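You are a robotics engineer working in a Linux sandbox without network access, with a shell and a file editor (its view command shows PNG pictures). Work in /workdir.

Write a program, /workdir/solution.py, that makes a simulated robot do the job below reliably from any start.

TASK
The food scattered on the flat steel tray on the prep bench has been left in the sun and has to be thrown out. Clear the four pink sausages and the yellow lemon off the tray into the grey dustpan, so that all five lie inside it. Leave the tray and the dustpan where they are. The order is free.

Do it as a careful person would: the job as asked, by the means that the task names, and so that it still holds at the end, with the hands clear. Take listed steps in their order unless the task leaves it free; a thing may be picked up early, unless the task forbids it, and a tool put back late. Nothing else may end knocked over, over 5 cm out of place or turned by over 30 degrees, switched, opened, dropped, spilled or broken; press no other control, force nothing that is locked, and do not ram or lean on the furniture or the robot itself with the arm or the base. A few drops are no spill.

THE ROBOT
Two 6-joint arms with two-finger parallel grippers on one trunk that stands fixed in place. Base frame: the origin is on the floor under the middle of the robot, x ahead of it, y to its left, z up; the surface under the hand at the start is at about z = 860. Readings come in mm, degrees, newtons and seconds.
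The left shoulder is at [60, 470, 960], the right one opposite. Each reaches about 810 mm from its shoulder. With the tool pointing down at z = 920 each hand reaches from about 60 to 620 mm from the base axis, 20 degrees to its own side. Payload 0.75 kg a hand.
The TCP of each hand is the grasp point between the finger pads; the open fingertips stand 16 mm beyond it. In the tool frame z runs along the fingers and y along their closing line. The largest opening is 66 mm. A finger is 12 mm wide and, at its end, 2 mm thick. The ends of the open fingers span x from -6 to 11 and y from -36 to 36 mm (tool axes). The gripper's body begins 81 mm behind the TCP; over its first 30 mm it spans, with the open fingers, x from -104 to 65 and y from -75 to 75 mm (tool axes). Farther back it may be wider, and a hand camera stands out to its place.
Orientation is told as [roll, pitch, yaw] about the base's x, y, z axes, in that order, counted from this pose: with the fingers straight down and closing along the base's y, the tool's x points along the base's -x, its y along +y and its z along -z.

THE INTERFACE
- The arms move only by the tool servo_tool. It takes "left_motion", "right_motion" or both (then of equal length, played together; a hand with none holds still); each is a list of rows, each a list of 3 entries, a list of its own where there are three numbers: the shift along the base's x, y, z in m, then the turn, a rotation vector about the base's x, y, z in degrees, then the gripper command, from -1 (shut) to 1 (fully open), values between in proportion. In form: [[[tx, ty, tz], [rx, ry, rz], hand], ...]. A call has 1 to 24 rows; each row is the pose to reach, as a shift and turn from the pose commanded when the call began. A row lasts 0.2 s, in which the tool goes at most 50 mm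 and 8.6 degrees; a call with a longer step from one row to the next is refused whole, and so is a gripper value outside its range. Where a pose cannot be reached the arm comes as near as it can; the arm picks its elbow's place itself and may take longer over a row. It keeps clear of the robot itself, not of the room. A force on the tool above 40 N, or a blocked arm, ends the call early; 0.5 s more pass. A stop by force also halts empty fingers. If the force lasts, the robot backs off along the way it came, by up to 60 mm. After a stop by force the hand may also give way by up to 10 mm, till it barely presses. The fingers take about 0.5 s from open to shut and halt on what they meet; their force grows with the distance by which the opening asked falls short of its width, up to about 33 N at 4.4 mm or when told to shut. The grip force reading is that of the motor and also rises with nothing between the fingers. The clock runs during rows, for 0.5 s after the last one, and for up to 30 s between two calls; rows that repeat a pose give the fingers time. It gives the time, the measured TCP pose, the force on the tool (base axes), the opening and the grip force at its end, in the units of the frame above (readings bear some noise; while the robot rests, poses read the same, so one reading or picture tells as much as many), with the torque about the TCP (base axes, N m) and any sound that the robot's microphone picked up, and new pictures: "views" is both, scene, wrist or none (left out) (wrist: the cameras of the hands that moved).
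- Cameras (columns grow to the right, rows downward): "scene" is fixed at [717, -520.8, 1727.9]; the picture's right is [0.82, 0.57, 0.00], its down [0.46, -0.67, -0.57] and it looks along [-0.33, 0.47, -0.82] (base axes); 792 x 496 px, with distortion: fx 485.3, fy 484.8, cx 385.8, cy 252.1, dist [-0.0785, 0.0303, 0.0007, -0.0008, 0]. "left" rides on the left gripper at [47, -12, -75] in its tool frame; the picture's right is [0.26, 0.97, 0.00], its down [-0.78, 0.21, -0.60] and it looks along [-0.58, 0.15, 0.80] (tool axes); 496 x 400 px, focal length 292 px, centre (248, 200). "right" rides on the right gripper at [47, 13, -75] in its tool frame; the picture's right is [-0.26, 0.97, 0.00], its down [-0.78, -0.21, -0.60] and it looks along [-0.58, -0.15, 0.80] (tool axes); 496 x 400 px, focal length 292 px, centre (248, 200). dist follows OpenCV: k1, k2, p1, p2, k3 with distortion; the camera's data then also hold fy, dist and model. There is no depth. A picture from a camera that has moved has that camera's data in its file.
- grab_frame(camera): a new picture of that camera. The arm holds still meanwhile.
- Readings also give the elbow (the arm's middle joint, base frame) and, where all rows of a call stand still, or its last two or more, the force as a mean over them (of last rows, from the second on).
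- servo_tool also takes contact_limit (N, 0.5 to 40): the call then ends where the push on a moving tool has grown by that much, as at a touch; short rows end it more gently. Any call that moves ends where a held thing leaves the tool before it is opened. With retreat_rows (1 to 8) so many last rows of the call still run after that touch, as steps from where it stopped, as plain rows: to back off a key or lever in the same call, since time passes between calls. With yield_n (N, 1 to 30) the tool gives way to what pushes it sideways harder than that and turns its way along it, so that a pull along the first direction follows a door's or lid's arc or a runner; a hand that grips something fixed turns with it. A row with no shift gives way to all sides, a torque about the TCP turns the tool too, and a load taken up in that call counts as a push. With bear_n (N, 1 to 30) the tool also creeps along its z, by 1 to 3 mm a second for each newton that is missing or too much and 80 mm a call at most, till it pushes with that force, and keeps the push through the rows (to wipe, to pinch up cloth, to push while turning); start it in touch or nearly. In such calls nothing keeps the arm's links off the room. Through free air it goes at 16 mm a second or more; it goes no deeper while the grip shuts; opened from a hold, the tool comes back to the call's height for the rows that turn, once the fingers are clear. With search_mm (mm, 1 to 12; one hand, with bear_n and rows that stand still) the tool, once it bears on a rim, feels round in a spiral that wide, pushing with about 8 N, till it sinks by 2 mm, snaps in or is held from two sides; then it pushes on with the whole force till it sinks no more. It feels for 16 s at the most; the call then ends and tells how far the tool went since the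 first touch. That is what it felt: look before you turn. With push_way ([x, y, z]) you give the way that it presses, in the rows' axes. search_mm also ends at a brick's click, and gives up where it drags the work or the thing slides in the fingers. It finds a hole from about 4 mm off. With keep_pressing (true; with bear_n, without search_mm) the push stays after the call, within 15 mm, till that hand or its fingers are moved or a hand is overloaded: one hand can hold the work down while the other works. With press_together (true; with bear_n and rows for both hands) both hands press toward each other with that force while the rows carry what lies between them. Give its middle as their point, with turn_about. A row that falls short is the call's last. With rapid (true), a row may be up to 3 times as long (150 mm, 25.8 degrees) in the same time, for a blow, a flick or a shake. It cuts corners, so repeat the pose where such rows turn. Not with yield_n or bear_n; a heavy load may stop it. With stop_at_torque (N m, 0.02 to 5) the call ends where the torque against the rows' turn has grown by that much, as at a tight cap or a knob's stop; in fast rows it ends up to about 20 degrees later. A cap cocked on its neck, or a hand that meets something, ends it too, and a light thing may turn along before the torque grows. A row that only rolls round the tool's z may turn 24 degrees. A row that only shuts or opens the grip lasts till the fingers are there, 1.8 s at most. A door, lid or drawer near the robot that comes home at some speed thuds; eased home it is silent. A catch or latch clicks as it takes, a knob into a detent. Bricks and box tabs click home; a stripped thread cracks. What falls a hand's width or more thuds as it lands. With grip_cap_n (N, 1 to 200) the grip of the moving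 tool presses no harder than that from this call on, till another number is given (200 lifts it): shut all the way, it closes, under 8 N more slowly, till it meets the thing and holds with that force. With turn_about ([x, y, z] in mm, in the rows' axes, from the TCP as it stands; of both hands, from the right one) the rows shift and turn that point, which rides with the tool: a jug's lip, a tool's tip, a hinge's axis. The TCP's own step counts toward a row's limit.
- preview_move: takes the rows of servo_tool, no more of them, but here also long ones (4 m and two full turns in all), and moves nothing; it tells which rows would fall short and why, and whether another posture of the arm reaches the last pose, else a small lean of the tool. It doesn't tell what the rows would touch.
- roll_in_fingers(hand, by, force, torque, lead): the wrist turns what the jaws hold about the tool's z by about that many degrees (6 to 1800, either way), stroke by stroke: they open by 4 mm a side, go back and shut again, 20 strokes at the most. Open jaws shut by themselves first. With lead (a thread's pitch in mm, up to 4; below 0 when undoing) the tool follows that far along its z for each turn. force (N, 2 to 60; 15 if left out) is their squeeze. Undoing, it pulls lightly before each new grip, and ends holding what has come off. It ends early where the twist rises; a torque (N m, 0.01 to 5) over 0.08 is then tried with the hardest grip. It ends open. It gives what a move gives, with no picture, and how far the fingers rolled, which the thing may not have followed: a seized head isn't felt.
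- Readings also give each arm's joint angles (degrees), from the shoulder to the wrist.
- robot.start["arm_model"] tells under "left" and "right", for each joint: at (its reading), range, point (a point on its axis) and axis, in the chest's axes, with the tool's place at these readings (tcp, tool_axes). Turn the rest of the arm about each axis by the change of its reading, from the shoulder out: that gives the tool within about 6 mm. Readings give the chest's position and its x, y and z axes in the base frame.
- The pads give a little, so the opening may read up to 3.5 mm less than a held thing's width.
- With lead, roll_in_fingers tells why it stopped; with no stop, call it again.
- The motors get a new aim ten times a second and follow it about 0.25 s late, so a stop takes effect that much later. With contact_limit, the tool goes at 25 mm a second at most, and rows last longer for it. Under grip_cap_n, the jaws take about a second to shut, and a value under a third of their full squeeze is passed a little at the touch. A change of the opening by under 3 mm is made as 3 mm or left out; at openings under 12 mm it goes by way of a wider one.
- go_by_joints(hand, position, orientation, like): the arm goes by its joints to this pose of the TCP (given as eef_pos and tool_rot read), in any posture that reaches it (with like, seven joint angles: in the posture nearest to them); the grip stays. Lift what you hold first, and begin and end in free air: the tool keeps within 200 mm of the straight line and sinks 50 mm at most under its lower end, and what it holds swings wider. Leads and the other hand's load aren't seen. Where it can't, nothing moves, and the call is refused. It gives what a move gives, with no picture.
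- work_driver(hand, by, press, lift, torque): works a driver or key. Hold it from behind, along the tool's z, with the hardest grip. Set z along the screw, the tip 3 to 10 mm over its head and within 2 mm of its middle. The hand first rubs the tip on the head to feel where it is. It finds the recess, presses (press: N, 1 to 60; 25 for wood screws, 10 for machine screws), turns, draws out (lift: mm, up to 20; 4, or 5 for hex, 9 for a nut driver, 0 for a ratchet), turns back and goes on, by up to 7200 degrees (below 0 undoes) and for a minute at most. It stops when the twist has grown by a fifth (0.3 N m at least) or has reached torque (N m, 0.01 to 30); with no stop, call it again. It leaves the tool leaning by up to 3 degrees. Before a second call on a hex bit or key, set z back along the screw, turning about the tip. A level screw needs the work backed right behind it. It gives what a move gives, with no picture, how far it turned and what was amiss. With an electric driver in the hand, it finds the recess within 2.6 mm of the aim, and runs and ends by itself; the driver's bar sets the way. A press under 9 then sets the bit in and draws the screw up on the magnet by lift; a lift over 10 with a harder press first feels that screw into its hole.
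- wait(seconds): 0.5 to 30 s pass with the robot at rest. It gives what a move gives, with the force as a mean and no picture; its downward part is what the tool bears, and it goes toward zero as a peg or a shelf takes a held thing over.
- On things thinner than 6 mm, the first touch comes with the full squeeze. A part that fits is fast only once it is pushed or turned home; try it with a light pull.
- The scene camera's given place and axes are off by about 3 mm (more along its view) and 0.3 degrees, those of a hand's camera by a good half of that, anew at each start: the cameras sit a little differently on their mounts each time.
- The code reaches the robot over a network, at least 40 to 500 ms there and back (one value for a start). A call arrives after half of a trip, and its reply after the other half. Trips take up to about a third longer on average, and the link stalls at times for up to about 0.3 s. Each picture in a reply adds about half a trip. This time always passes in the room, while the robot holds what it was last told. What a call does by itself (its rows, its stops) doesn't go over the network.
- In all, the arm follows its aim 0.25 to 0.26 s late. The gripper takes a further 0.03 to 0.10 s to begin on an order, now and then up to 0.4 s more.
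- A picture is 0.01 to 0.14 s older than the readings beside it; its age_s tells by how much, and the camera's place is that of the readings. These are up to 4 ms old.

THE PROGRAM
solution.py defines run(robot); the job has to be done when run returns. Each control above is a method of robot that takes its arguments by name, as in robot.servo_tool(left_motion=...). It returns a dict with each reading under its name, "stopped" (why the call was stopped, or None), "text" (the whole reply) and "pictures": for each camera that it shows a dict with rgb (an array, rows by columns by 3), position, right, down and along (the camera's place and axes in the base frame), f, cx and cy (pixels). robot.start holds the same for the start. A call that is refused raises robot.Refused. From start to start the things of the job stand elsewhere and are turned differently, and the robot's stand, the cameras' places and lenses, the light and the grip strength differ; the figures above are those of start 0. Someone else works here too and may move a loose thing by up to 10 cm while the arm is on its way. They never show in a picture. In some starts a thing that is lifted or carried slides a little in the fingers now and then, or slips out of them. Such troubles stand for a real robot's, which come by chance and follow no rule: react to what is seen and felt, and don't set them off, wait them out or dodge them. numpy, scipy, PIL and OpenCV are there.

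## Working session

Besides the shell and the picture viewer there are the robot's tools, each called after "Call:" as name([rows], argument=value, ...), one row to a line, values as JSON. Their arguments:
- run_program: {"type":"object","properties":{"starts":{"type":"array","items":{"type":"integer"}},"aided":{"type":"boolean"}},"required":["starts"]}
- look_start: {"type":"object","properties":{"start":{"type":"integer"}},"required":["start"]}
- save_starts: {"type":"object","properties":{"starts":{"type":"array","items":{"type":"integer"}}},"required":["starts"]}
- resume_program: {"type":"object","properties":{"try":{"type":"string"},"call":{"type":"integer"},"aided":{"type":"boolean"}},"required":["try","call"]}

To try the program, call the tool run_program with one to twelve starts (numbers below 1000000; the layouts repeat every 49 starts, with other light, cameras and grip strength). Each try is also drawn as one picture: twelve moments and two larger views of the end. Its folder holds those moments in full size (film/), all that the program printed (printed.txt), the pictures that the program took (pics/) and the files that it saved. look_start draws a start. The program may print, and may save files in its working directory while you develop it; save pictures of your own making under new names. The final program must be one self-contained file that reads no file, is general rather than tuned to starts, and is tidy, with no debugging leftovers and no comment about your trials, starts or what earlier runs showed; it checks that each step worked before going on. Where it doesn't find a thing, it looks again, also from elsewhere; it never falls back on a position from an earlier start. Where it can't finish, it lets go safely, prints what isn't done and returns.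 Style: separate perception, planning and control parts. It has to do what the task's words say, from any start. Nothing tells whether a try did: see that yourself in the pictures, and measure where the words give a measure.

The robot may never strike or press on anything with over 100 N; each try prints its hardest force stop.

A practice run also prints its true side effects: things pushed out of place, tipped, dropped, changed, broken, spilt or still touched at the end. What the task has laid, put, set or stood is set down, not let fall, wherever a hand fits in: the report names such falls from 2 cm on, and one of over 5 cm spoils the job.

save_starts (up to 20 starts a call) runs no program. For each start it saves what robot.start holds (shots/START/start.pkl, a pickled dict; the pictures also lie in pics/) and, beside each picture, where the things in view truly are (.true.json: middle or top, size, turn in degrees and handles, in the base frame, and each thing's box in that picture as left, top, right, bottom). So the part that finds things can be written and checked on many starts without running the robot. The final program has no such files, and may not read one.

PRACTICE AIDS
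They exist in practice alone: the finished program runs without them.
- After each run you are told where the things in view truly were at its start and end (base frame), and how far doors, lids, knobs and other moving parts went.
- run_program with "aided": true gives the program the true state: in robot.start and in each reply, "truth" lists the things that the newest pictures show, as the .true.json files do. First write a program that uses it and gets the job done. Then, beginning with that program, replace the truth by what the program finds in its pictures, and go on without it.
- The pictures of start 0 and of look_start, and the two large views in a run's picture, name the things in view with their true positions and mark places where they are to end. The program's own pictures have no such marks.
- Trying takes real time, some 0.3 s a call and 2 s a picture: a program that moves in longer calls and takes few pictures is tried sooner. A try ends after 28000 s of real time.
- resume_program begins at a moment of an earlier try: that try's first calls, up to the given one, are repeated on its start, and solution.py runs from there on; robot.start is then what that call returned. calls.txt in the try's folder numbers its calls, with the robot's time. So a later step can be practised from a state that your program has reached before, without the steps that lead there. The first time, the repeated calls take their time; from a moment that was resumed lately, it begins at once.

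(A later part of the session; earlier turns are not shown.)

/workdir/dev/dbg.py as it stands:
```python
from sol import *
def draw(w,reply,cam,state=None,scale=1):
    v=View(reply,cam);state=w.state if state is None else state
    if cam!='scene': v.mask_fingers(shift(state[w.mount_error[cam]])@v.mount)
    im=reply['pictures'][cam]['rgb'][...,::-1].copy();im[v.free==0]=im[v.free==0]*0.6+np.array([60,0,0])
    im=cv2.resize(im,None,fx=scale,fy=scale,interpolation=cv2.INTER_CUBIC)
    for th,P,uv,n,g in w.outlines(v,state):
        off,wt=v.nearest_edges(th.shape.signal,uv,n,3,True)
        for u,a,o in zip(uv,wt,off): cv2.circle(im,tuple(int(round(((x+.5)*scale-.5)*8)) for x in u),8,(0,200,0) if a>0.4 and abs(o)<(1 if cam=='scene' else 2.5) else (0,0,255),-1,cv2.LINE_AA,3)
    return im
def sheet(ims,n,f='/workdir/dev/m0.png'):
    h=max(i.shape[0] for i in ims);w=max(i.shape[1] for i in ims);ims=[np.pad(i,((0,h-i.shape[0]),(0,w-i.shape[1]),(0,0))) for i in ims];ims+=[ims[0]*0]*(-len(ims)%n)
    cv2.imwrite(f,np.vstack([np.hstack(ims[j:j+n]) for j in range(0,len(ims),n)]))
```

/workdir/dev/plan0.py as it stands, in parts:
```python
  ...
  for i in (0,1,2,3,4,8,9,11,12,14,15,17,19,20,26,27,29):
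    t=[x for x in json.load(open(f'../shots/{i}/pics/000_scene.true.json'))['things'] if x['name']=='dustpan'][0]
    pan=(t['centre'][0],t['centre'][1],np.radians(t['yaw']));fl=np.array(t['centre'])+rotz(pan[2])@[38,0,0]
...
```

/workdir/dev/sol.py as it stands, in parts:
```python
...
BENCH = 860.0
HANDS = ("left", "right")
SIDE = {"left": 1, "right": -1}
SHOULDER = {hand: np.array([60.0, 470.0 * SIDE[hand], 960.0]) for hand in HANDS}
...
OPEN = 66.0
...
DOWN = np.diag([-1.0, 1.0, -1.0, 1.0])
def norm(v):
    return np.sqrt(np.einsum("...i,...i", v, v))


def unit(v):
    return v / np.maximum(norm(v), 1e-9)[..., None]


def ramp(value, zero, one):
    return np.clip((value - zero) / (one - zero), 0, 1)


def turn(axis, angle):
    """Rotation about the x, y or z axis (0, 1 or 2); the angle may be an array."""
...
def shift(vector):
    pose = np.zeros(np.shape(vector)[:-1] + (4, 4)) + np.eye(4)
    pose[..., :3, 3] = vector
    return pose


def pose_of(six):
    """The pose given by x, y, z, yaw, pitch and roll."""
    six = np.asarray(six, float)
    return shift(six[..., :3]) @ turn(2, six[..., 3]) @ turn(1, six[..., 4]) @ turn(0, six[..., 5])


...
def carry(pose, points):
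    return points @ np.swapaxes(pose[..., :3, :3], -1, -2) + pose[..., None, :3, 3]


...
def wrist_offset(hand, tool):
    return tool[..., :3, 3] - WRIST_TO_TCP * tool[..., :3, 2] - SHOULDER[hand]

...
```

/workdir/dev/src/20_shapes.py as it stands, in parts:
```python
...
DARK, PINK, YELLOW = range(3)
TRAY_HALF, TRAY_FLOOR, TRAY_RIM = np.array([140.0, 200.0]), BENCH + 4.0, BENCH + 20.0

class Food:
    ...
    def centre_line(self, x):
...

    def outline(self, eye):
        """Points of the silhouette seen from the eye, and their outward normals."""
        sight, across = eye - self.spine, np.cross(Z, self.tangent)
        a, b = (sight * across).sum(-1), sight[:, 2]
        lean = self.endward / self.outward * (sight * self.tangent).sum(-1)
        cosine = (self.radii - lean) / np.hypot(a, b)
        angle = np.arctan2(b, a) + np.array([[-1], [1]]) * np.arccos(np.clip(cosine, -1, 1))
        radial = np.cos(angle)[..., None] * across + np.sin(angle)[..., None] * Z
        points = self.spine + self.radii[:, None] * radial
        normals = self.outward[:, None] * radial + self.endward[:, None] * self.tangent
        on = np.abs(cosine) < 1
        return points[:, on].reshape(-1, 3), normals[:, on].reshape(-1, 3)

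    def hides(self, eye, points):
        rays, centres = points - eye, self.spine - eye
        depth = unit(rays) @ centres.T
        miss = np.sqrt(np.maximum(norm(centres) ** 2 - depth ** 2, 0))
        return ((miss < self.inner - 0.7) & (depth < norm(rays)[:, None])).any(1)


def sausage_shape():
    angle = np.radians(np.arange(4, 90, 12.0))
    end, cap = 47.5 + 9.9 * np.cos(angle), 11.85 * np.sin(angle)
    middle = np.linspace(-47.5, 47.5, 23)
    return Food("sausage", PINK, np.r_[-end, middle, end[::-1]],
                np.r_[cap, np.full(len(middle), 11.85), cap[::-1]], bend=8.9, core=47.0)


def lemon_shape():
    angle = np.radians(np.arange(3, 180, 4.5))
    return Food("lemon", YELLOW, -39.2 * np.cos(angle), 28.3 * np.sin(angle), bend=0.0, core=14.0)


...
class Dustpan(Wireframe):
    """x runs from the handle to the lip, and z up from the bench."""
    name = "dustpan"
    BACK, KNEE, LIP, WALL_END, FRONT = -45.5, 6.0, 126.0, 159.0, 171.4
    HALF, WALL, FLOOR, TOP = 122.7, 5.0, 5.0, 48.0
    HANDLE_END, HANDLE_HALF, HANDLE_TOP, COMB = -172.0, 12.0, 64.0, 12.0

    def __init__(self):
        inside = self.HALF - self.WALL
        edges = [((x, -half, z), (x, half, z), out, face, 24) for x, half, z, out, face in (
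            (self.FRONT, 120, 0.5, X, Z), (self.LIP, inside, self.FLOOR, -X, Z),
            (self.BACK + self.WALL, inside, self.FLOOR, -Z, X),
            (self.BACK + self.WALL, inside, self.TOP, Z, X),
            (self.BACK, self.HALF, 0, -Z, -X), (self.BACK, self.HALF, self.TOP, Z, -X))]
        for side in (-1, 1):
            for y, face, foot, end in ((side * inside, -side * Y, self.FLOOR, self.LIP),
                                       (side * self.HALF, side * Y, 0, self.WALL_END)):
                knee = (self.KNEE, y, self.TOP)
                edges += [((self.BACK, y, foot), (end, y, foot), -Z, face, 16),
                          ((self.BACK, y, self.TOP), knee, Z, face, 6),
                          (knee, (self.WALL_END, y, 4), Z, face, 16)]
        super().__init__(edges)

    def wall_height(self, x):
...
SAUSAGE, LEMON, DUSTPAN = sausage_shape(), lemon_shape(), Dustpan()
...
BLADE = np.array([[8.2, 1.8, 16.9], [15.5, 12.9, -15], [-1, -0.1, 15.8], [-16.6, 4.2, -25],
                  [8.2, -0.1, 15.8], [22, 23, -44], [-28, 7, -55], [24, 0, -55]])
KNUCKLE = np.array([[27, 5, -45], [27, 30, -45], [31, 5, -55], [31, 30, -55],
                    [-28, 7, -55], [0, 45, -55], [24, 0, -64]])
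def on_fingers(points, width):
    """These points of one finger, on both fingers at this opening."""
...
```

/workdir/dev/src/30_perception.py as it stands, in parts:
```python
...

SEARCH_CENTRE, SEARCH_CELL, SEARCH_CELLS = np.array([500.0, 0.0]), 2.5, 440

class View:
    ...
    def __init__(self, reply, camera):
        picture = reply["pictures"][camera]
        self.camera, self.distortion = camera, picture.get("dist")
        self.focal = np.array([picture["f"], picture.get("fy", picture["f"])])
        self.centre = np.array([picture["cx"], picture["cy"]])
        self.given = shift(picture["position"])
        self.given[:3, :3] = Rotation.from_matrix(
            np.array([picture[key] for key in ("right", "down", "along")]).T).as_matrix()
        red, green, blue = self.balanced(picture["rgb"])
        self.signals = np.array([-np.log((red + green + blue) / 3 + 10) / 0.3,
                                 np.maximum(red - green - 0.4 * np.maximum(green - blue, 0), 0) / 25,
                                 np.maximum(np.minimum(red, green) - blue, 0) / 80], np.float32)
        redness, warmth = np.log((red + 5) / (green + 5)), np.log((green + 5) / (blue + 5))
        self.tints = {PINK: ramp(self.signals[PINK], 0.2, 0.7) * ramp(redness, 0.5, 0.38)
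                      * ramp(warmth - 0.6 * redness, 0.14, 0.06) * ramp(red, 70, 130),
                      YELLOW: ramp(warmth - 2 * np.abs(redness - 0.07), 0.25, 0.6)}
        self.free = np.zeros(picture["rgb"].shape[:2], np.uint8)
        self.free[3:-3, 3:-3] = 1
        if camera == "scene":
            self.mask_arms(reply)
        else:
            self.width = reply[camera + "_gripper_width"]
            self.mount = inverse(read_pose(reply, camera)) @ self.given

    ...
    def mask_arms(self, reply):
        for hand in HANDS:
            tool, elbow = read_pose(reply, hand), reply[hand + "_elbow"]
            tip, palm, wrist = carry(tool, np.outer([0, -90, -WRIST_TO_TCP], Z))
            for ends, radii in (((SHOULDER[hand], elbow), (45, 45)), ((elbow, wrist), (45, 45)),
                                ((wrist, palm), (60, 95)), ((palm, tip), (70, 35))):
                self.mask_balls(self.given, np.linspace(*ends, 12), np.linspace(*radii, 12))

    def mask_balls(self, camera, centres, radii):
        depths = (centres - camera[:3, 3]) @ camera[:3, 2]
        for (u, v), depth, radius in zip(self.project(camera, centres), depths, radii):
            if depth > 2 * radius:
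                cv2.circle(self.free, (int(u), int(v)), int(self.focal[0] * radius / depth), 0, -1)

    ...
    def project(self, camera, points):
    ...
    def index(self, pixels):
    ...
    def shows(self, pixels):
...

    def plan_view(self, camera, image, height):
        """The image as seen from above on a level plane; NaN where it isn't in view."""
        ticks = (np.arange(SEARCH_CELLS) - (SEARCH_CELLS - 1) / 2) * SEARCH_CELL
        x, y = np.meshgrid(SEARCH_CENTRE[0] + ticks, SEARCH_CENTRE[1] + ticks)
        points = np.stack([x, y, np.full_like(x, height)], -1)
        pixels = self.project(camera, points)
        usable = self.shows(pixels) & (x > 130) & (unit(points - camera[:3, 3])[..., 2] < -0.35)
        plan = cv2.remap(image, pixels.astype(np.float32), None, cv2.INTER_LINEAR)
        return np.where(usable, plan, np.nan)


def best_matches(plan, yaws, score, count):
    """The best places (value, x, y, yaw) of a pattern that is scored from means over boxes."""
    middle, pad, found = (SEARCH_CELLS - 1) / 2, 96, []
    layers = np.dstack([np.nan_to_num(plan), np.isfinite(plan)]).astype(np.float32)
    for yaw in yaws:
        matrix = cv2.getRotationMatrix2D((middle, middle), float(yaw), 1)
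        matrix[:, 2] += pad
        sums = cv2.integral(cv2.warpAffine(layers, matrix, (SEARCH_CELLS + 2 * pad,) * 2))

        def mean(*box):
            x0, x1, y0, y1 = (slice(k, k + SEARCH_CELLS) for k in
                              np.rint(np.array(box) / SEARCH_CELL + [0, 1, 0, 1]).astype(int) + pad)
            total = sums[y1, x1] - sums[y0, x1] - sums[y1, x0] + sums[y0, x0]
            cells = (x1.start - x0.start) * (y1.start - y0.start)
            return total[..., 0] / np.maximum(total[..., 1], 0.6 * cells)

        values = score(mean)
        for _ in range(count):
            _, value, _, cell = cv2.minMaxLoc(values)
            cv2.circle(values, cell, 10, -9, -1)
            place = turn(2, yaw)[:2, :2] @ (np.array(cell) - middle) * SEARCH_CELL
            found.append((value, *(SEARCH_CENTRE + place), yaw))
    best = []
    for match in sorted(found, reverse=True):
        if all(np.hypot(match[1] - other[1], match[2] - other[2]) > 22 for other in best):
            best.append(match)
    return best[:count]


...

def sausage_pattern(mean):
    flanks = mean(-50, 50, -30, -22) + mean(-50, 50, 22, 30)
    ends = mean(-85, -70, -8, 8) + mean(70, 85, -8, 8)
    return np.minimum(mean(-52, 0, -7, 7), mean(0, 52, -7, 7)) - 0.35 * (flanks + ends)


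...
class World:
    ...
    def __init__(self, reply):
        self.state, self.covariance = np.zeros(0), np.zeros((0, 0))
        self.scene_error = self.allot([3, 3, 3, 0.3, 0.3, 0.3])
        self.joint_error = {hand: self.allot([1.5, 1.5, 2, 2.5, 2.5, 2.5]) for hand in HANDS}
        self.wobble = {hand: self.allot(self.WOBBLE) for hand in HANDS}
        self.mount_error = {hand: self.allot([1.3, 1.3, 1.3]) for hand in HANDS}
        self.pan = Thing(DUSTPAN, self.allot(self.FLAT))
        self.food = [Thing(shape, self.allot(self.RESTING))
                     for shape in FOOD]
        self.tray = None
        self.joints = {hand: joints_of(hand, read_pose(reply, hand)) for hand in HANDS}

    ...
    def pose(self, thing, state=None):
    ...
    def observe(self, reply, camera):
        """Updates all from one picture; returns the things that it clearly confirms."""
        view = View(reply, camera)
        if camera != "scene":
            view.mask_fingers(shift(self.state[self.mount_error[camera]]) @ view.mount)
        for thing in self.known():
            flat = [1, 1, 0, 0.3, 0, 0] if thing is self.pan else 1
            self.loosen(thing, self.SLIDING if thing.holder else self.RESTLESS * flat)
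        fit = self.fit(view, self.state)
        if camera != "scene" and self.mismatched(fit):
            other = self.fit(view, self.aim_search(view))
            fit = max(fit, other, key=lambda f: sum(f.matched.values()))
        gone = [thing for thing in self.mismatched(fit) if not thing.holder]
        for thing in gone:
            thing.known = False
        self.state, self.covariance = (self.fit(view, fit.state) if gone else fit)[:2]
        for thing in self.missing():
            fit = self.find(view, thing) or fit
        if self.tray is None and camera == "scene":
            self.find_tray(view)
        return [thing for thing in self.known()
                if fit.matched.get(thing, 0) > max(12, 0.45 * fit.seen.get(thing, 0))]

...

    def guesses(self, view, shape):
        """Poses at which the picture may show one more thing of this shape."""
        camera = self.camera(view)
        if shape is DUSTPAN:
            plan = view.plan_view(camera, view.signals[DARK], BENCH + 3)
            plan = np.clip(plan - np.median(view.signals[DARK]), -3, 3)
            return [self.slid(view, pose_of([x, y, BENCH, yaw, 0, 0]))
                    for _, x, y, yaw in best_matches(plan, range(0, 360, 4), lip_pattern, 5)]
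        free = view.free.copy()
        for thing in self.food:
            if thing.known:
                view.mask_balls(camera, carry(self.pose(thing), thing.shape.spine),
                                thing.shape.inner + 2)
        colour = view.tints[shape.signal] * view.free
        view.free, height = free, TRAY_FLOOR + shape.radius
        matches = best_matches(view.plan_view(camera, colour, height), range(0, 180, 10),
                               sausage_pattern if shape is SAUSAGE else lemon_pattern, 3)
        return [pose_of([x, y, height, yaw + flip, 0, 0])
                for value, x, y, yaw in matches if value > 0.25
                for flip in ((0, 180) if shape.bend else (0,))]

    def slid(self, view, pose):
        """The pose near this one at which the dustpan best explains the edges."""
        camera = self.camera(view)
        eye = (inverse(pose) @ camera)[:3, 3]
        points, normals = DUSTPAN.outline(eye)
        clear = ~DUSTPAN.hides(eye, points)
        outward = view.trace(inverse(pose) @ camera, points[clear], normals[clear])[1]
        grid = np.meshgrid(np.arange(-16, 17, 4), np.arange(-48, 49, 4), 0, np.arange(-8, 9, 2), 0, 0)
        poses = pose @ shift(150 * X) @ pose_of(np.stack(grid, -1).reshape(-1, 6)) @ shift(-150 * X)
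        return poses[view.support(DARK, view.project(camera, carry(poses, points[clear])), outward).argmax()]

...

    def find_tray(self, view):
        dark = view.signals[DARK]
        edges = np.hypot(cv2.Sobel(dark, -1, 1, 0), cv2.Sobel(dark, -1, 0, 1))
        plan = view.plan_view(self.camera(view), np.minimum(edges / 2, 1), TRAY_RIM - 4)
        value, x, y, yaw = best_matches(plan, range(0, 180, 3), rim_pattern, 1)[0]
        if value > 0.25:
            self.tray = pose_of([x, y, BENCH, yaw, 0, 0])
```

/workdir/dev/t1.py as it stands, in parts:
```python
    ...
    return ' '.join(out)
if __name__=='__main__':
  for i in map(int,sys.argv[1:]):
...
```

View /workdir/dev/m0.png

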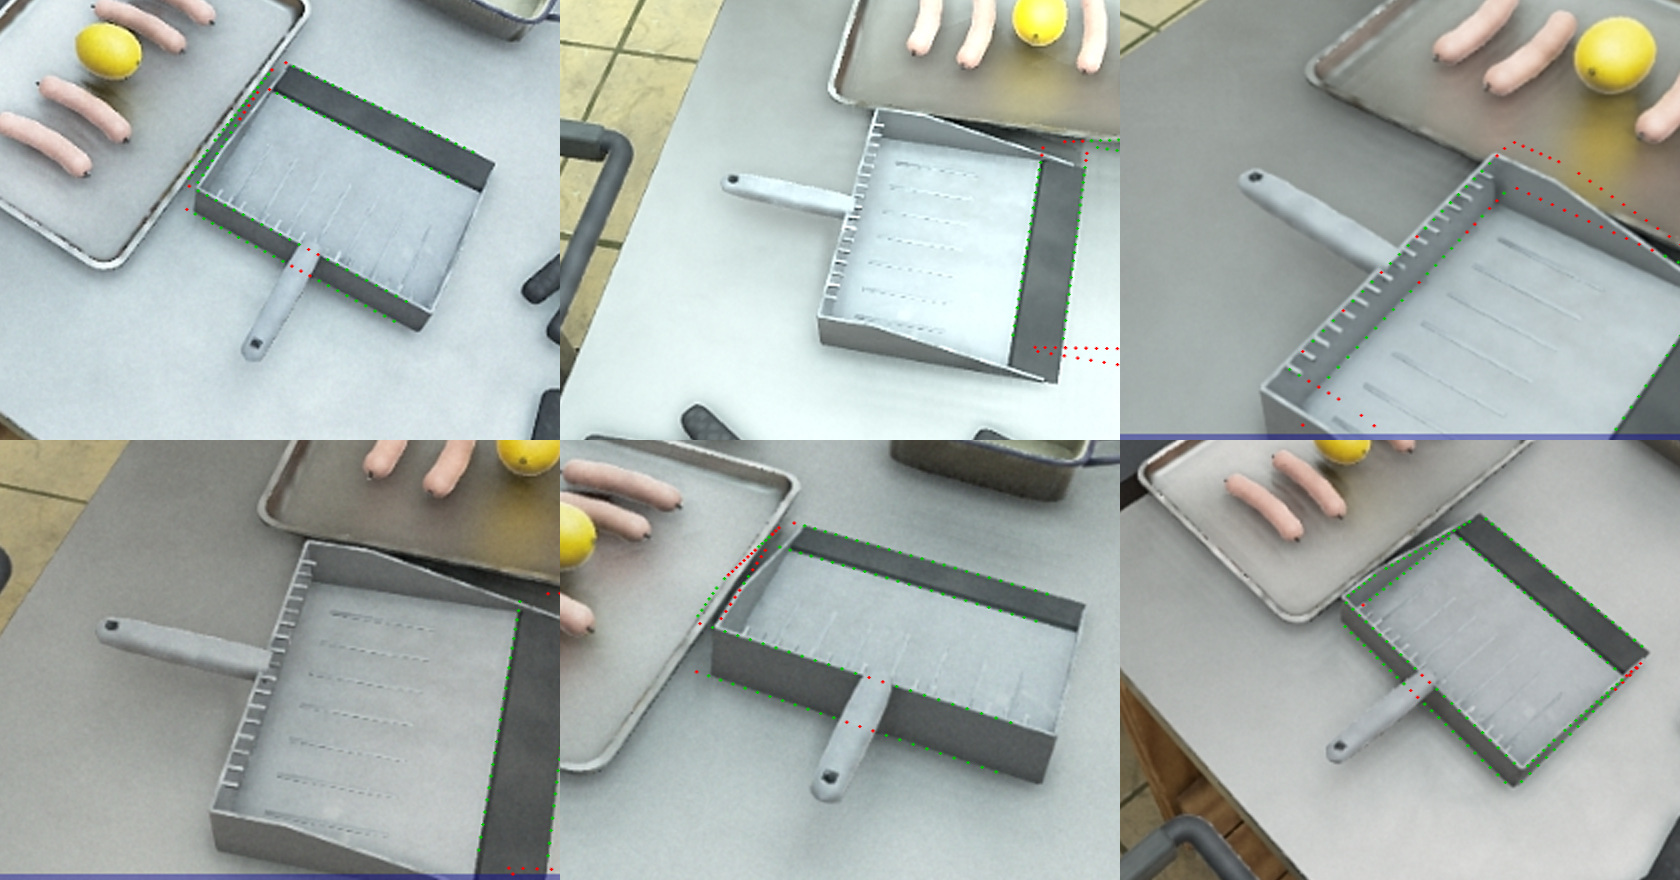

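```bash
cd /workdir/dev; python - <<'EOF'
p='src/30_perception.py';s=open(p).read()
a=s.index("    def plan_view(");b=s.index("def sausage_pattern")
s=s[:a]+'''    def plan_view(self, camera, image, height):
        """The image as seen from above on a level plane; zero where it isn't in view."""
        points = np.dstack([PLAN, np.full(PLAN.shape[:2], height)])
        pixels = self.project(camera, points)
        usable = self.shows(pixels) & (unit(points - camera[:3, 3])[..., 2] < -0.35)
        plan = cv2.remap(image, pixels.astype(np.float32), None, cv2.INTER_LINEAR)
        return cv2.GaussianBlur(plan * usable, (0, 0), 1.0)


def best_matches(plan, pattern, level, stride, count):
    """The best places (value, x, y, yaw) for a pattern's middle among the cells above a level."""
    cells = np.argwhere(plan[::stride, ::stride] > level) * stride
    yaws, pad = np.arange(0, 180, 6), 70
    padded = np.pad(plan, pad)
    middles = (cells + pad) @ [padded.shape[1], 1]

    def mean(x0, x1, y0, y1):
        spots = [(x, y, 0) for x in np.linspace(x0, x1, 2 + (x1 - x0) // 20)
                 for y in np.linspace(y0, y1, 2 + (y1 - y0) // 20)]
        steps = np.rint(carry(turn(2, yaws), np.array(spots)) / PLAN_CELL).astype(int)
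        return sum(padded.take(middles[:, None] + step)
                   for step in (steps @ [1, padded.shape[1], 0]).T) / len(spots)

    values, places, best = pattern(mean), PLAN[tuple(cells.T)], []
    while len(best) < count and values.size and values.max() > 0.25:
        cell, yaw = np.unravel_index(values.argmax(), values.shape)
        best.append((*places[cell], yaws[yaw]))
        values[norm(places - places[cell]) < 8 * stride + 12] = 0
    return best


def lip_pattern(mean):
    lip = np.minimum(mean(-14, 14, -108, -10), mean(-14, 14, 10, 108))
    around = np.maximum(mean(-42, -30, -95, 95), mean(30, 42, -95, 95))
    beside = mean(-14, 14, -148, -132) + mean(-14, 14, 132, 148)
    return lip - 0.7 * around - 0.15 * beside


'''+s[b:]
s=s.replace("The best places (value, x, y, yaw)","The best places (x, y, yaw)")
s=s.replace("SEARCH_CENTRE, SEARCH_CELL, SEARCH_CELLS = np.array([500.0, 0.0]), 2.5, 440","PLAN_CELL = 2.5\nPLAN = np.dstack(np.meshgrid(np.arange(130, 950, PLAN_CELL), np.arange(-500, 500, PLAN_CELL)))")
a=s.index("    def guesses(");b=s.index("    def slid(")
s=s[:a]+'''    def guesses(self, view, shape):
        """Poses at which the picture may show one more thing of this shape."""
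        camera = self.camera(view)
        if shape is DUSTPAN:
            dark = np.clip(view.signals[DARK] - np.median(view.signals[DARK]), -2, 2)
            plan = view.plan_view(camera, dark, BENCH + 3)
            return [self.slid(view, pose_of([x, y, BENCH, yaw + flip, 0, 0]) @ shift(-DUSTPAN.LIP_MIDDLE))
                    for x, y, yaw in best_matches(plan, lip_pattern, -0.5, 3, 5) for flip in (0, 180)]
        unexplained = view.free.copy()
        for thing in self.food:
            if thing.known:
                view.blot(unexplained, camera, carry(self.pose(thing), thing.shape.spine),
                          thing.shape.inner + 2)
        height = TRAY_FLOOR + shape.radius
        plan = view.plan_view(camera, view.tints[shape.signal] * unexplained, height)
        pattern, flips = (sausage_pattern, (0, 180)) if shape is SAUSAGE else (lemon_pattern, (0,))
        return [pose_of([x, y, height, yaw + flip, 0, 0])
                for x, y, yaw in best_matches(plan, pattern, 0.3, 1, 3) for flip in flips]

'''+s[b:]
s=s.replace("poses = pose @ shift(150 * X) @ pose_of(np.stack(grid, -1).reshape(-1, 6)) @ shift(-150 * X)","""changes = pose_of(np.stack(grid, -1).reshape(-1, 6))
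        poses = pose @ shift(DUSTPAN.LIP_MIDDLE) @ changes @ shift(-DUSTPAN.LIP_MIDDLE)""")
s=s.replace("np.arange(-16, 17, 4), np.arange(-48, 49, 4), 0, np.arange(-8, 9, 2)","np.arange(-12, 13, 4), np.arange(-60, 61, 4), 0, np.arange(-6, 6.1, 1.5)")
s=s.replace("self.mask_balls(self.given,","self.blot(self.free, self.given,").replace("def mask_balls(self, camera, centres, radii):","def blot(self, mask, camera, centres, radii):\n        \"\"\"Clears from a mask what these balls cover.\"\"\"").replace("cv2.circle(self.free, (int(u), int(v))","cv2.circle(mask, (int(u), int(v))")
s=s[:s.index("    def find_tray(")].rstrip()+"\n\n\n"
s=s.replace('''        if self.tray is None and camera == "scene":
            self.find_tray(view)
''','').replace("        self.tray = None\n","")
open(p,'w').write(s)
p='src/20_shapes.py';s=open(p).read()
s=s.replace("TRAY_HALF, TRAY_FLOOR, TRAY_RIM = np.array([140.0, 200.0]), BENCH + 4.0, BENCH + 20.0","TRAY_FLOOR, TRAY_RIM = BENCH + 4.0, BENCH + 20.0")
s=s.replace('''-172.0, 12.0, 64.0, 12.0
''','''-172.0, 12.0, 64.0, 12.0
    LIP_MIDDLE = (LIP + FRONT) / 2 * X
''')
s=s.replace('''        for side in (-1, 1):
            for y, face, foot''','''        for side in (-1, 1):
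            y = side * self.HALF
            edges += [((self.WALL_END - 8, y, 1), (self.FRONT, y, 1), side * Y, Z, 6),
                      ((self.BACK, y, 0), (self.BACK, y, self.TOP), side * Y, -X - side * Y, 8)]
            for y, face, foot''')
open(p,'w').write(s)
EOF
cat src/*.py > sol.py; export OMP_NUM_THREADS=1 OPENBLAS_NUM_THREADS=1; python t1.py $(seq 0 14) > o1.txt & python t1.py $(seq 15 29) > o2.txt; wait; cat o1.txt o2.txt
```

```text
0 1.7 d:-3,2,-0 l:-5,5,-179 s:-4,5,-0 s:-4,5,1 s:-4,3,0 s:-4,3,0
     [5, 6] 2.0 d:-2,2,-0 l:-3,4,-179 s:-2,3,0 s:-2,3,0 s:-3,2,0 s:-3,2,0
1 1.8 d:-4,-9,0 l:-2,-9,-1 s:-3,-11,0 s:-3,-11,0 s:-4,-11,0 s:-4,-11,0
     [5, 5] 2.1 d:-2,-7,0 l:-1,-8,-0 s:-2,-9,0 s:-1,-9,0 s:-3,-9,0 s:-2,-9,0
2 1.8 d:-6,5,0 l:-8,7,179 s:-6,5,0 s:-5,4,0 s:-6,6,-0 s:-6,6,1
     [4, 6] 2.1 d:-9,5,0 l:-10,6,179 s:-8,5,0 s:-8,4,0 s:-9,5,-0 s:-9,5,0
3 2.1 d:2,1,0 l:4,2,1 s:-133,19,89 s:-133,-10,89 s:-143,21,91 s:0,0,0
     [4, 3] 3.2 d:2,1,0 l:3,1,0 s:3,-0,0 s:-133,-11,89 s:-143,20,92 s:2,-1,0
4 1.7 d:1,1,0 l:5,3,3 s:-0,2,-0 s:-0,2,-0 s:-1,2,-0 s:-1,2,0
     [6, 5] 2.0 d:1,0,0 l:3,2,3 s:0,1,0 s:0,1,-0 s:1,0,-0 s:1,0,0
5 1.8 d:1,-0,-0 l:1,1,174 s:-0,0,-0 s:0,0,-0 s:1,1,-0 s:0,0,-0
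     [6, 5] 2.1 d:1,-0,-1 l:1,1,176 s:0,0,-0 s:1,0,-0 s:1,0,-0 s:2,1,-0
6 1.3 d:---- l:---- s:3,-1,-0 s:4,-1,-1 s:0,-2,-0 s:2,-1,-1
     [5, 6] 3.4 d:1,-3,-0 l:1,0,177 s:1,-1,-0 s:1,-0,-0 s:-1,-1,-0 s:0,-1,-0
7 1.9 d:-6,-1,-1 l:-10,4,-177 s:-8,3,0 s:-7,3,-0 s:-9,2,-0 s:-9,2,-0
     [5, 6] 2.2 d:-4,-1,-1 l:-7,2,-178 s:-6,1,0 s:-5,1,-0 s:-6,1,-0 s:-7,1,-0
8 1.8 d:-1,1,1 l:-17,-11,173 s:-2,-2,-0 s:-3,-1,-0 s:-2,-1,-0 s:-3,-1,-0
     [4, 5] 2.3 d:-3,2,0 l:-5,1,177 s:-4,0,-0 s:-4,1,-0 s:-4,0,-0 s:-4,1,-1
9 1.7 d:2,2,-0 l:7,3,3 s:2,2,-0 s:3,2,1 s:2,2,0 s:3,3,0
     [5, 5] 1.9 d:1,1,-0 l:5,1,1 s:1,0,0 s:1,1,0 s:1,0,1 s:2,1,0
10 2.1 d:6,5,-1 l:-1,-11,175 s:7,4,-1 s:7,3,-1 s:7,4,-1 s:7,3,-1
     [6, 5] 2.4 d:4,4,-1 l:5,4,180 s:5,4,-0 s:5,4,-0 s:5,4,-0 s:5,3,-0
11 2.0 d:3,-5,1 l:6,-5,-3 s:2,-6,0 s:2,-6,0 s:2,-6,0 s:2,-6,0
     [4, 5] 2.3 d:3,-4,1 l:5,-4,-3 s:3,-5,0 s:3,-5,0 s:3,-4,0 s:3,-5,-0
12 2.1 d:-5,2,0 l:-5,3,174 s:-5,2,-0 s:-5,2,-0 s:-4,2,-1 s:-4,2,-0
     [4, 5] 2.4 d:-5,2,0 l:-5,3,175 s:-6,2,0 s:-6,2,-0 s:-5,2,-0 s:-5,2,-1
13 2.2 d:1,-1,0 l:-16,-15,-7 s:-1,-3,-0 s:-1,-3,-0 s:-1,-3,-0 s:0,-3,-0
     [5, 5] 2.6 d:-2,-1,-0 l:-2,-1,-2 s:-3,-1,-0 s:-3,-1,-0 s:-2,-1,-0 s:-2,-1,-0
14 2.1 d:2,-5,1 l:-6,-2,3 s:-1,-5,0 s:-0,-6,0 s:-0,-6,0 s:-3,-5,1
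     [5, 4] 2.4 d:2,-5,1 l:0,-5,-0 s:-1,-6,0 s:-1,-7,0 s:0,-7,0 s:-1,-6,0
15 1.7 d:2,0,-0 l:5,1,-0 s:2,-1,0 s:2,-1,-0 s:2,-1,0 s:2,-1,0
     [4, 4] 2.0 d:-0,1,-0 l:2,2,-0 s:-0,1,0 s:0,1,0 s:-1,1,0 s:-0,1,0
16 1.6 d:3,1,-1 l:---- s:1,4,-0 s:2,4,-0 s:1,4,1 s:3,4,3
     [5, 5] 2.2 d:1,1,-0 l:1,3,176 s:-0,2,-0 s:1,3,-0 s:-0,3,0 s:1,3,-0
17 1.8 d:-0,6,0 l:2,6,5 s:-2,6,-0 s:-2,6,0 s:-2,5,0 s:-2,5,0
     [6, 5] 2.1 d:-0,3,0 l:0,3,3 s:-2,2,0 s:-1,2,0 s:-1,2,0 s:-0,2,0
18 1.8 d:-3,-6,-0 l:-7,-4,180 s:-5,-6,0 s:-5,-6,0 s:-5,-6,0 s:-5,-6,0
     [5, 5] 2.1 d:-2,-5,-0 l:-6,-3,-180 s:-4,-4,-0 s:-4,-4,0 s:-4,-5,0 s:-4,-5,0
19 1.6 d:0,0,-1 l:---- s:0,-1,-0 s:-2,-2,-1 s:0,-1,-0 s:-2,-2,-0
     [5, 4] 2.2 d:2,1,-1 l:2,1,170 s:2,0,-0 s:1,1,-0 s:2,0,-0 s:1,-0,0
20 1.7 d:1,4,0 l:---- s:1,2,0 s:2,3,-0 s:2,3,-0 s:1,3,-0
     [5, 5] 2.3 d:-0,4,0 l:1,3,-1 s:0,2,0 s:1,3,-0 s:1,2,-0 s:0,2,-0
21 1.7 d:2,6,-0 l:---- s:1,5,1 s:0,5,1 s:0,7,-0 s:1,7,1
     [6, 5] 2.4 d:1,4,0 l:0,4,-1 s:-1,2,1 s:-0,2,1 s:-0,3,0 s:-0,3,0
22 2.0 d:-0,2,1 l:---- s:-2,3,1 s:-2,5,0 s:-2,3,1 s:----
     [4, 5] 3.3 d:1,2,1 l:4,3,167 s:-0,1,1 s:0,2,0 s:0,1,0 s:14,2,-5
23 1.8 d:7,-1,0 l:7,-1,-3 s:8,-2,-0 s:8,-2,-0 s:8,-2,-0 s:7,-2,-0
     [6, 5] 2.1 d:4,-0,0 l:3,-1,-3 s:4,-1,0 s:4,-1,-0 s:4,-1,0 s:3,-1,0
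24 1.7 d:-6,-1,-1 l:-3,-1,179 s:-7,2,0 s:-7,2,1 s:-8,3,-1 s:-8,3,2
     [6, 5] 2.0 d:-6,-1,-1 l:-4,1,180 s:-6,1,0 s:-7,1,0 s:-6,1,-0 s:-6,1,0
25 1.9 d:4,-2,-1 l:-4,4,-179 s:3,-2,-0 s:5,-2,-0 s:4,-2,0 s:4,-2,0
     [5, 4] 2.2 d:2,-2,-1 l:2,-2,178 s:1,-2,0 s:2,-2,-0 s:1,-2,-0 s:1,-3,0
26 2.1 d:-5,-0,1 l:-9,1,-179 s:-6,1,0 s:-7,0,-0 s:-7,-0,1 s:-6,-1,0
     [5, 5] 2.4 d:-4,-1,1 l:-7,-0,-180 s:-5,-1,0 s:-6,-1,0 s:-6,-1,0 s:-5,-2,0
27 2.0 d:-3,-1,-0 l:-4,1,-179 s:-3,-0,-0 s:-3,-0,0 s:-3,-2,0 s:-3,-1,0
     [5, 5] 2.4 d:-4,-3,-0 l:-5,-1,-179 s:-4,-2,-0 s:-4,-2,-0 s:-4,-3,0 s:-4,-3,0
28 2.1 d:5,0,0 l:2,-0,-7 s:2,-0,-0 s:3,-1,-0 s:3,-1,-0 s:3,-1,-0
     [4, 5] 2.4 d:2,1,0 l:0,0,-6 s:1,0,-1 s:1,0,-0 s:1,-0,0 s:1,-0,0
29 2.1 d:1,6,0 l:-4,9,180 s:-1,8,0 s:-1,6,0 s:-0,6,0 s:-0,7,1
     [5, 6] 2.4 d:-0,3,1 l:-4,5,-180 s:-2,4,0 s:-2,3,0 s:-2,3,0 s:-2,4,0
```

```bash
cd /workdir/dev; python - <<'EOF'
p='src/30_perception.py';s=open(p).read()
s=s.replace("YELLOW: ramp(warmth - 2 * np.abs(redness - 0.07), 0.25, 0.6)}","YELLOW: ramp(warmth - 2 * np.abs(redness - 0.07), 0.2, 0.45)\n                      * ramp(self.signals[YELLOW], 0.5, 1.0)}")
s=s.replace("values.max() > 0.25","values.max() > 0.4")
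open(p,'w').write(s)
p='src/20_shapes.py';s=open(p).read()
s=s.replace('''    def outline(self, eye):
        """Points of the silhouette''','''    def gap(self, points):
        """Distance of points, given in the body's frame, from its surface."""
        end = self.core[-1, 0]
        return norm(points - self.centre_line(np.clip(points[..., 0], -end, end))) - self.radius

    def outline(self, eye):
        """Points of the silhouette''')
s=s.replace('''    def hides(self, eye, points):
        rays, hidden''','''    def gaps(self, points):
        """Signed distances of points from the side walls, the back wall and the handle."""
        x, y, z = points[..., 0], np.abs(points[..., 1]), points[..., 2]

        def box(x0, x1, y0, y1, top):
            beyond = np.stack([np.maximum(x0 - x, x - x1), np.maximum(y0 - y, y - y1), z - top], -1)
            return norm(np.maximum(beyond, 0)) + np.minimum(beyond.max(-1), 0)

        return [box(self.BACK, self.WALL_END, self.HALF - self.WALL, self.HALF, self.wall_height(x)),
                box(self.BACK, self.BACK + self.WALL + self.COMB, -99, self.HALF, self.TOP),
                box(self.HANDLE_END, self.BACK + self.WALL, -99, self.HANDLE_HALF, self.HANDLE_TOP)]

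    def hides(self, eye, points):
        rays, hidden''')
s=s.replace("bend=8.9, core=47.0","bend=8.9, core=49.0").replace("bend=0.0, core=14.0","bend=0.0, core=16.0")
open(p,'w').write(s)
EOF
cat > src/40_planning.py <<'EOF'
# ================================================================ planning

REACH = 578.0
GRIP_POINT = {SAUSAGE: np.array([4.0, 0.0, 9.5]), LEMON: np.array([4.0, 0.0, 4.0])}
ENTRY_WIDTH = {SAUSAGE: 42.0, LEMON: OPEN}
RELEASE_WIDTH = {SAUSAGE: 31.0, LEMON: OPEN}

# A move is nine numbers. The grip: how far behind the middle, the tool's pitch, and its roll about
# the thing. The place in the dustpan: x, y, height above rest, heading, tilt and roll.
GRIP, PLACE = slice(0, 3), slice(3, 9)
LOWEST = {SAUSAGE: [0, 0, -14, -30, -110, 2, -360, -8, -30],
          LEMON: [0, 0, -30, -30, -110, 1, -360, -15, -45]}
HIGHEST = {SAUSAGE: [28, 45, 14, 115, 110, 13, 360, 8, 30],
           LEMON: [0, 48, 30, 105, 110, 8, 360, 15, 45]}
DISLIKE = np.array([0.03, 0.015, 0.05, 0, 0, 0.1, 0, 0.1, 0.02])

Load = namedtuple("Load", "shape flip pose grip")


def hull_points(hand, width):
    """Points on the two fingers, and on the body and camera, in the tool frame."""
    finger = np.vstack([np.linspace(BLADE[0], KNUCKLE[0], 7), np.linspace(BLADE[0], BLADE[5], 7)[1:],
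                        np.linspace(BLADE[2], BLADE[6], 4), KNUCKLE[1:4]])
    rail = [np.linspace((x, -75, -81), (x, 75, -81), count) for x, count in ((33, 13), (-33, 5))]
    camera = [(x, -SIDE[hand] * y, z) for y in (2, 13, 25)
              for x, z in ((54, -68), (65, -81), (58, -96), (45, -84))]
    return on_fingers(finger, width).reshape(-1, 3), np.vstack([*rail, camera, (-104, 0, -81)])


def grip_pose(shape, flip, grip):
    """The tool's pose in the frame of the thing that it holds."""
    behind, pitch, roll = np.moveaxis(grip, -1, 0)
    x = -behind * np.cos(np.radians(flip))
    slope = np.degrees(np.arctan(-2 * shape.bend * x / shape.length ** 2))
    return (shift(shape.centre_line(x)) @ turn(2, flip + slope) @ turn(0, roll) @ turn(1, -pitch)
            @ DOWN @ shift(-GRIP_POINT[shape]))


def place_pose(shape, flip, place):
    """The thing's pose in the dustpan's frame at the moment of release."""
    six = place * [1, 1, 1, 1, -1, 1] + [0, 0, DUSTPAN.FLOOR + shape.radius, 0, 0, 0]
    return pose_of(six) @ turn(2, flip)


def lack(value, wanted, scale):
    return np.maximum(wanted - value, 0) / scale


def local(pose, points):
    return (points - pose[..., None, :3, 3]) @ pose[..., :3, :3]


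def tool_faults(hand, tool, width, pan, others):
    """Measures, zero when all is well, of overreach and of nearness to the dustpan and the food."""
    fingers, body = (carry(tool, points) for points in hull_points(hand, width))
    faults = [lack(REACH, norm(wrist_offset(hand, tool)), 4),
              lack(body[..., 2].min(-1), TRAY_RIM + 6, 2)]
    for points, room in ((fingers, 4), (body, 7)):
        faults += [lack(gap.min(-1), room + 3, 2.5) for gap in DUSTPAN.gaps(local(pan, points))]
        faults += [lack(shape.gap(local(pose, points)).min(-1), room, 2.5) for shape, pose in others]
    return faults


def load_faults(shape, pose, pan, others):
    """The same for a thing that is to be released in the dustpan."""
    core = carry(pose, shape.core)
    inside = local(pan, core)
    faults = [lack(gap.min(-1) - shape.radius, 6, 2.5) for gap in DUSTPAN.gaps(inside * [1, 1, 0])]
    faults += [lack(DUSTPAN.LIP - inside[..., 0].max(-1), shape.radius + 4, 3),
               lack(DUSTPAN.HALF - np.abs(inside[..., 1]).max(-1), shape.radius, 1),
               lack(inside[..., 2].min(-1), DUSTPAN.FLOOR + shape.radius, 2)]
    for other, at in others:
        level = core * [1, 1, 0] + at[..., None, :3, 3] * Z
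        gaps = other.gap(local(at, level)) - shape.radius
        faults += [lack(gaps[..., part].min(-1), 6, 3) for part in (slice(0, 3), slice(3, 7))]
    return faults


def minimise(faults, guesses, lowest, highest, rounds=30):
    """Damped least squares from many guesses at once; returns the best's cost and numbers."""
    numbers = np.clip(guesses, lowest, highest).astype(float)
    damping, eye = np.full(len(numbers), 0.02), np.eye(numbers.shape[1])
    for done in range(rounds):
        values = faults(numbers[:, None] + 0.2 * np.vstack([0 * eye[0], eye]))
        now, slopes = values[:, 0], (values[:, 1:] - values[:, :1]) / 0.2
        pull = -np.einsum("sdf,sf->sd", slopes, now)
        loose = ~((numbers <= lowest) & (pull < 0) | (numbers >= highest) & (pull > 0))
        slopes, pull = slopes * loose[..., None], pull * loose
        dampings = damping[:, None] * [0.2, 1, 5, 25, 1e9]
        matrices = (slopes @ slopes.transpose(0, 2, 1))[:, None] + dampings[..., None, None] * eye
        steps = np.linalg.solve(matrices, pull[:, None, :, None])[..., 0]
        trials = np.clip(numbers[:, None] + np.clip(steps, -25, 25), lowest, highest)
        costs = norm(faults(trials)) ** 2
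        keep = np.argsort(costs.min(1))[:max(3, len(guesses) // 2 ** (done // 6))]
        choice = costs.argmin(1)[keep]
        numbers, damping = trials[keep, choice], np.clip(dampings[keep, choice], 1e-3, 2)
    return costs.min(), numbers[0]


def stacked(faults):
    return np.stack(np.broadcast_arrays(*faults), -1)


class Packing:
    """The cost of putting some loads into the dustpan, one after the other, with one hand.

    A load's pose, if given, is where it is to be picked up; its grip, if given, is already taken.
    """

    def __init__(self, hand, pan, loads, inside, outside):
        self.hand, self.pan, self.loads, self.inside, self.outside = hand, pan, loads, inside, outside

    def faults(self, numbers):
        faults, others = [], list(self.inside)
        for load, move in zip(self.loads, np.split(numbers, len(self.loads), -1)):
            shape = load.shape
            grip = grip_pose(shape, load.flip, move[..., GRIP]) if load.grip is None else load.grip
            pose = self.pan @ place_pose(shape, load.flip, move[..., PLACE])
            faults += tool_faults(self.hand, pose @ grip, RELEASE_WIDTH[shape], self.pan, others)
            faults += load_faults(shape, pose, self.pan, others)
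            faults += list(np.moveaxis(move * DISLIKE, -1, 0)[DISLIKE > 0])
            if load.pose is not None:
                faults += tool_faults(self.hand, load.pose @ grip, ENTRY_WIDTH[shape], self.pan,
                                      self.outside)
            others.append((shape, pose))
        return stacked(faults)

    def guess(self, random):
        """Loads side by side at random, roughly pointing away from the shoulder."""
        shoulder = local(self.pan, SHOULDER[self.hand][None])[0, :2]
        spots = random.uniform([-15, -80], [105, 80], (len(self.loads), 2))
        spots = spots[np.argsort(-norm(spots - shoulder) + random.normal(0, 50, len(spots)))]
        heading = np.degrees(np.arctan2(-shoulder[1], 40 - shoulder[0])) + random.uniform(-50, 50)
        return np.concatenate([[15, 35, 0, x, y, 6, heading, 0, 0] for x, y in spots])

    def solve(self, guesses):
        lowest, highest = (np.concatenate([table[load.shape] for load in self.loads])
                           for table in (LOWEST, HIGHEST))
        cost, numbers = minimise(self.faults, np.array(guesses), lowest, highest)
        return cost, numbers.reshape(-1, 9)


EOF
cat src/*.py > sol.py
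cat > t5.py <<'EOF'
from sol import *; import json,sys,time,pickle
np.set_printoptions(precision=0,suppress=True,linewidth=200)
def layout(i):
    T=json.load(open(f'../shots/{i}/pics/000_scene.true.json'))['things'];t=[x for x in T if x['name']=='dustpan'][0]
    pan=pose_of([*t['centre'][:2],BENCH,t['yaw'],0,0]);fl=carry(pan,np.array([[38,0,0.]]))[0]
    ds={h:norm((fl-SHOULDER[h])[:2]) for h in HANDS};h=min(ds,key=ds.get)
    return pan,h,ds,'A' if (t['yaw']>0)==(h=='right') else 'B',T
def drawplan(pk,moves,label):
    im=np.full((330,330,3),255,np.uint8);c=pk.pan[:2,3]+[-40,0]
    def px(P): return [(int(165-(p[1]-c[1])*0.8),int(165-(p[0]-c[0])*0.8)) for p in P]
    D=DUSTPAN
    for a,b in(((D.BACK,-D.HALF),(D.BACK,D.HALF)),((D.BACK,-D.HALF),(160,-D.HALF)),((D.BACK,D.HALF),(160,D.HALF)),((126,-D.HALF),(126,D.HALF)),((D.BACK,0),(-172,0))): cv2.line(im,*px(carry(pk.pan,np.array([[*a,0],[*b,0.]]))),(90,90,90),2)
    for k,(l,m) in enumerate(zip(pk.loads,moves)):
        P=pk.pan@place_pose(l.shape,l.flip,m[PLACE]);T=P@grip_pose(l.shape,l.flip,m[GRIP])
        for q,r in zip(px(carry(P,l.shape.spine)),l.shape.inner): cv2.circle(im,q,max(1,int(r*0.8)),(170,170,255) if l.shape is SAUSAGE else (0,220,240),-1)
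        cv2.line(im,*px(carry(T,np.array([[0,0,9.],[0,0,-81]]))),(0,0,0),1);cv2.circle(im,px(carry(T,np.array([[65,-SIDE[pk.hand]*13,-81.]])))[0],4,(255,0,0),1);cv2.putText(im,str(k),px([P[:3,3]])[0],0,0.5,(0,0,0))
    cv2.putText(im,label,(5,15),0,0.5,(0,0,0));return im
if __name__=='__main__':
  rng=np.random.default_rng(0);ims=[]
  for i in map(int,sys.argv[2:]):
    pan,h,ds,case,T=layout(i);res=[];t0=time.time()
    for k in (0,2,4):
        loads=[Load(SAUSAGE,0,None,None)]*4;loads.insert(k,Load(LEMON,0,None,None));pk=Packing(h,pan,loads,[],[])
        res.append((*pk.solve([pk.guess(rng) for _ in range(32)]),pk))
    c,m,pk=min(res,key=lambda r:r[0]);print(i,h,case,round(ds[h]),round(max(ds.values())),[round(r[0],1) for r in res],'s',m[:,0],'pitch',m[:,1],'lift',m[:,5],round(time.time()-t0),flush=True)
    ims.append(drawplan(pk,m,f'{i} {h} {c:.1f}'))
  pickle.dump(ims,open(sys.argv[1],'wb'))
EOF
export OMP_NUM_THREADS=1 OPENBLAS_NUM_THREADS=1; python t5.py a.pkl $(seq 0 9) > o1.txt & python t5.py b.pkl $(seq 10 19) > o2.txt; wait; cat o1.txt o2.txt; python -c "
from dbg import *;import pickle
sheet(pickle.load(open('a.pkl','rb'))+pickle.load(open('b.pkl','rb')),5)"
```

```text
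0 right A 727 756 [np.float64(29.2), np.float64(34.1), np.float64(24.3)] s [28. 28. 11. 26.  0.] pitch [45. 45. 45. 41. 38.] lift [ 7.  9. 11.  3.  7.] 6
1 right A 739 830 [np.float64(43.6), np.float64(47.9), np.float64(42.7)] s [28. 28. 25. 23.  0.] pitch [45. 43. 44. 45. 35.] lift [13. 12. 11. 13.  8.] 7
2 right B 737 812 [np.float64(5.9), np.float64(7.1), np.float64(4.5)] s [24. 28. 10. 19.  0.] pitch [45. 45. 35. 45. 32.] lift [2. 3. 2. 2. 1.] 7
3 right A 728 767 [np.float64(35.6), np.float64(35.8), np.float64(28.6)] s [28. 28.  0. 22.  0.] pitch [45. 45. 36. 45. 34.] lift [13. 13.  2. 10.  8.] 7
4 right A 745 771 [np.float64(102.3), np.float64(83.1), np.float64(76.9)] s [28. 12. 28. 26.  0.] pitch [45. 41. 45. 34. 40.] lift [13.  6. 13.  6.  8.] 7
5 left A 717 807 [np.float64(21.7), np.float64(24.3), np.float64(11.7)] s [ 8.  1. 15. 28.  0.] pitch [45. 32. 45. 41. 31.] lift [ 3.  4.  9. 13.  2.] 7
6 left B 678 814 [np.float64(1.8), np.float64(1.9), np.float64(1.6)] s [11. 11.  5.  7.  0.] pitch [41. 28. 30. 26. 22.] lift [2. 2. 2. 2. 1.] 7
7 left A 744 814 [np.float64(70.2), np.float64(66.6), np.float64(47.8)] s [27. 28. 14.  4.  0.] pitch [45. 45. 44. 40. 35.] lift [13. 13.  6.  6.  8.] 7
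8 right B 691 851 [np.float64(2.0), np.float64(2.0), np.float64(2.0)] s [6. 9. 0. 3. 6.] pitch [25. 36. 48. 26. 28.] lift [2. 2. 1. 2. 2.] 7
9 left B 727 821 [np.float64(5.8), np.float64(6.4), np.float64(3.7)] s [28. 16.  8. 11.  0.] pitch [45. 45. 30. 30. 34.] lift [2. 2. 2. 2. 1.] 7
10 left B 691 843 [np.float64(1.8), np.float64(2.3), np.float64(1.9)] s [0. 6. 8. 5. 7.] pitch [48. 26. 35. 27. 27.] lift [1. 2. 2. 2. 2.] 6
11 left B 734 769 [np.float64(3.6), np.float64(4.6), np.float64(3.7)] s [ 0. 10. 16. 19.  0.] pitch [48. 33. 45. 35. 22.] lift [4. 2. 2. 2. 2.] 7
12 right B 746 797 [np.float64(7.5), np.float64(7.5), np.float64(5.0)] s [26. 28.  9. 11.  0.] pitch [45. 45. 38. 45. 30.] lift [4. 4. 2. 2. 1.] 7
13 left A 734 756 [np.float64(88.0), np.float64(92.4), np.float64(57.5)] s [26. 27. 21. 25.  0.] pitch [33. 44. 45. 41. 35.] lift [ 3. 13. 13. 13.  8.] 7
14 right A 737 786 [np.float64(34.0), np.float64(37.9), np.float64(34.0)] s [ 0. 18. 28. 14.  4.] pitch [47. 45. 45. 38. 32.] lift [ 8.  2. 13.  2.  6.] 7
15 right A 745 870 [np.float64(45.3), np.float64(55.5), np.float64(46.2)] s [ 0. 14. 28. 20. 26.] pitch [48. 40. 45. 45. 40.] lift [ 8.  6. 13. 13. 13.] 7
16 left A 681 838 [np.float64(3.1), np.float64(3.4), np.float64(3.1)] s [ 0. 11.  6. 24. 15.] pitch [48. 42. 28. 30. 26.] lift [1. 2. 2. 2. 2.] 7
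17 left B 745 764 [np.float64(8.0), np.float64(5.7), np.float64(5.2)] s [20. 23. 19. 10.  0.] pitch [45. 39. 45. 35. 32.] lift [2. 4. 2. 2. 4.] 7
18 left A 725 766 [np.float64(59.9), np.float64(55.3), np.float64(29.1)] s [ 0. 28. 25. 28.  0.] pitch [45. 43. 35. 45. 37.] lift [ 6. 13.  7. 13.  2.] 7
19 right A 737 820 [np.float64(57.5), np.float64(41.0), np.float64(73.9)] s [28. 28.  0.  0. 27.] pitch [45. 45. 39. 35. 45.] lift [13. 13.  2.  4. 13.] 7
```

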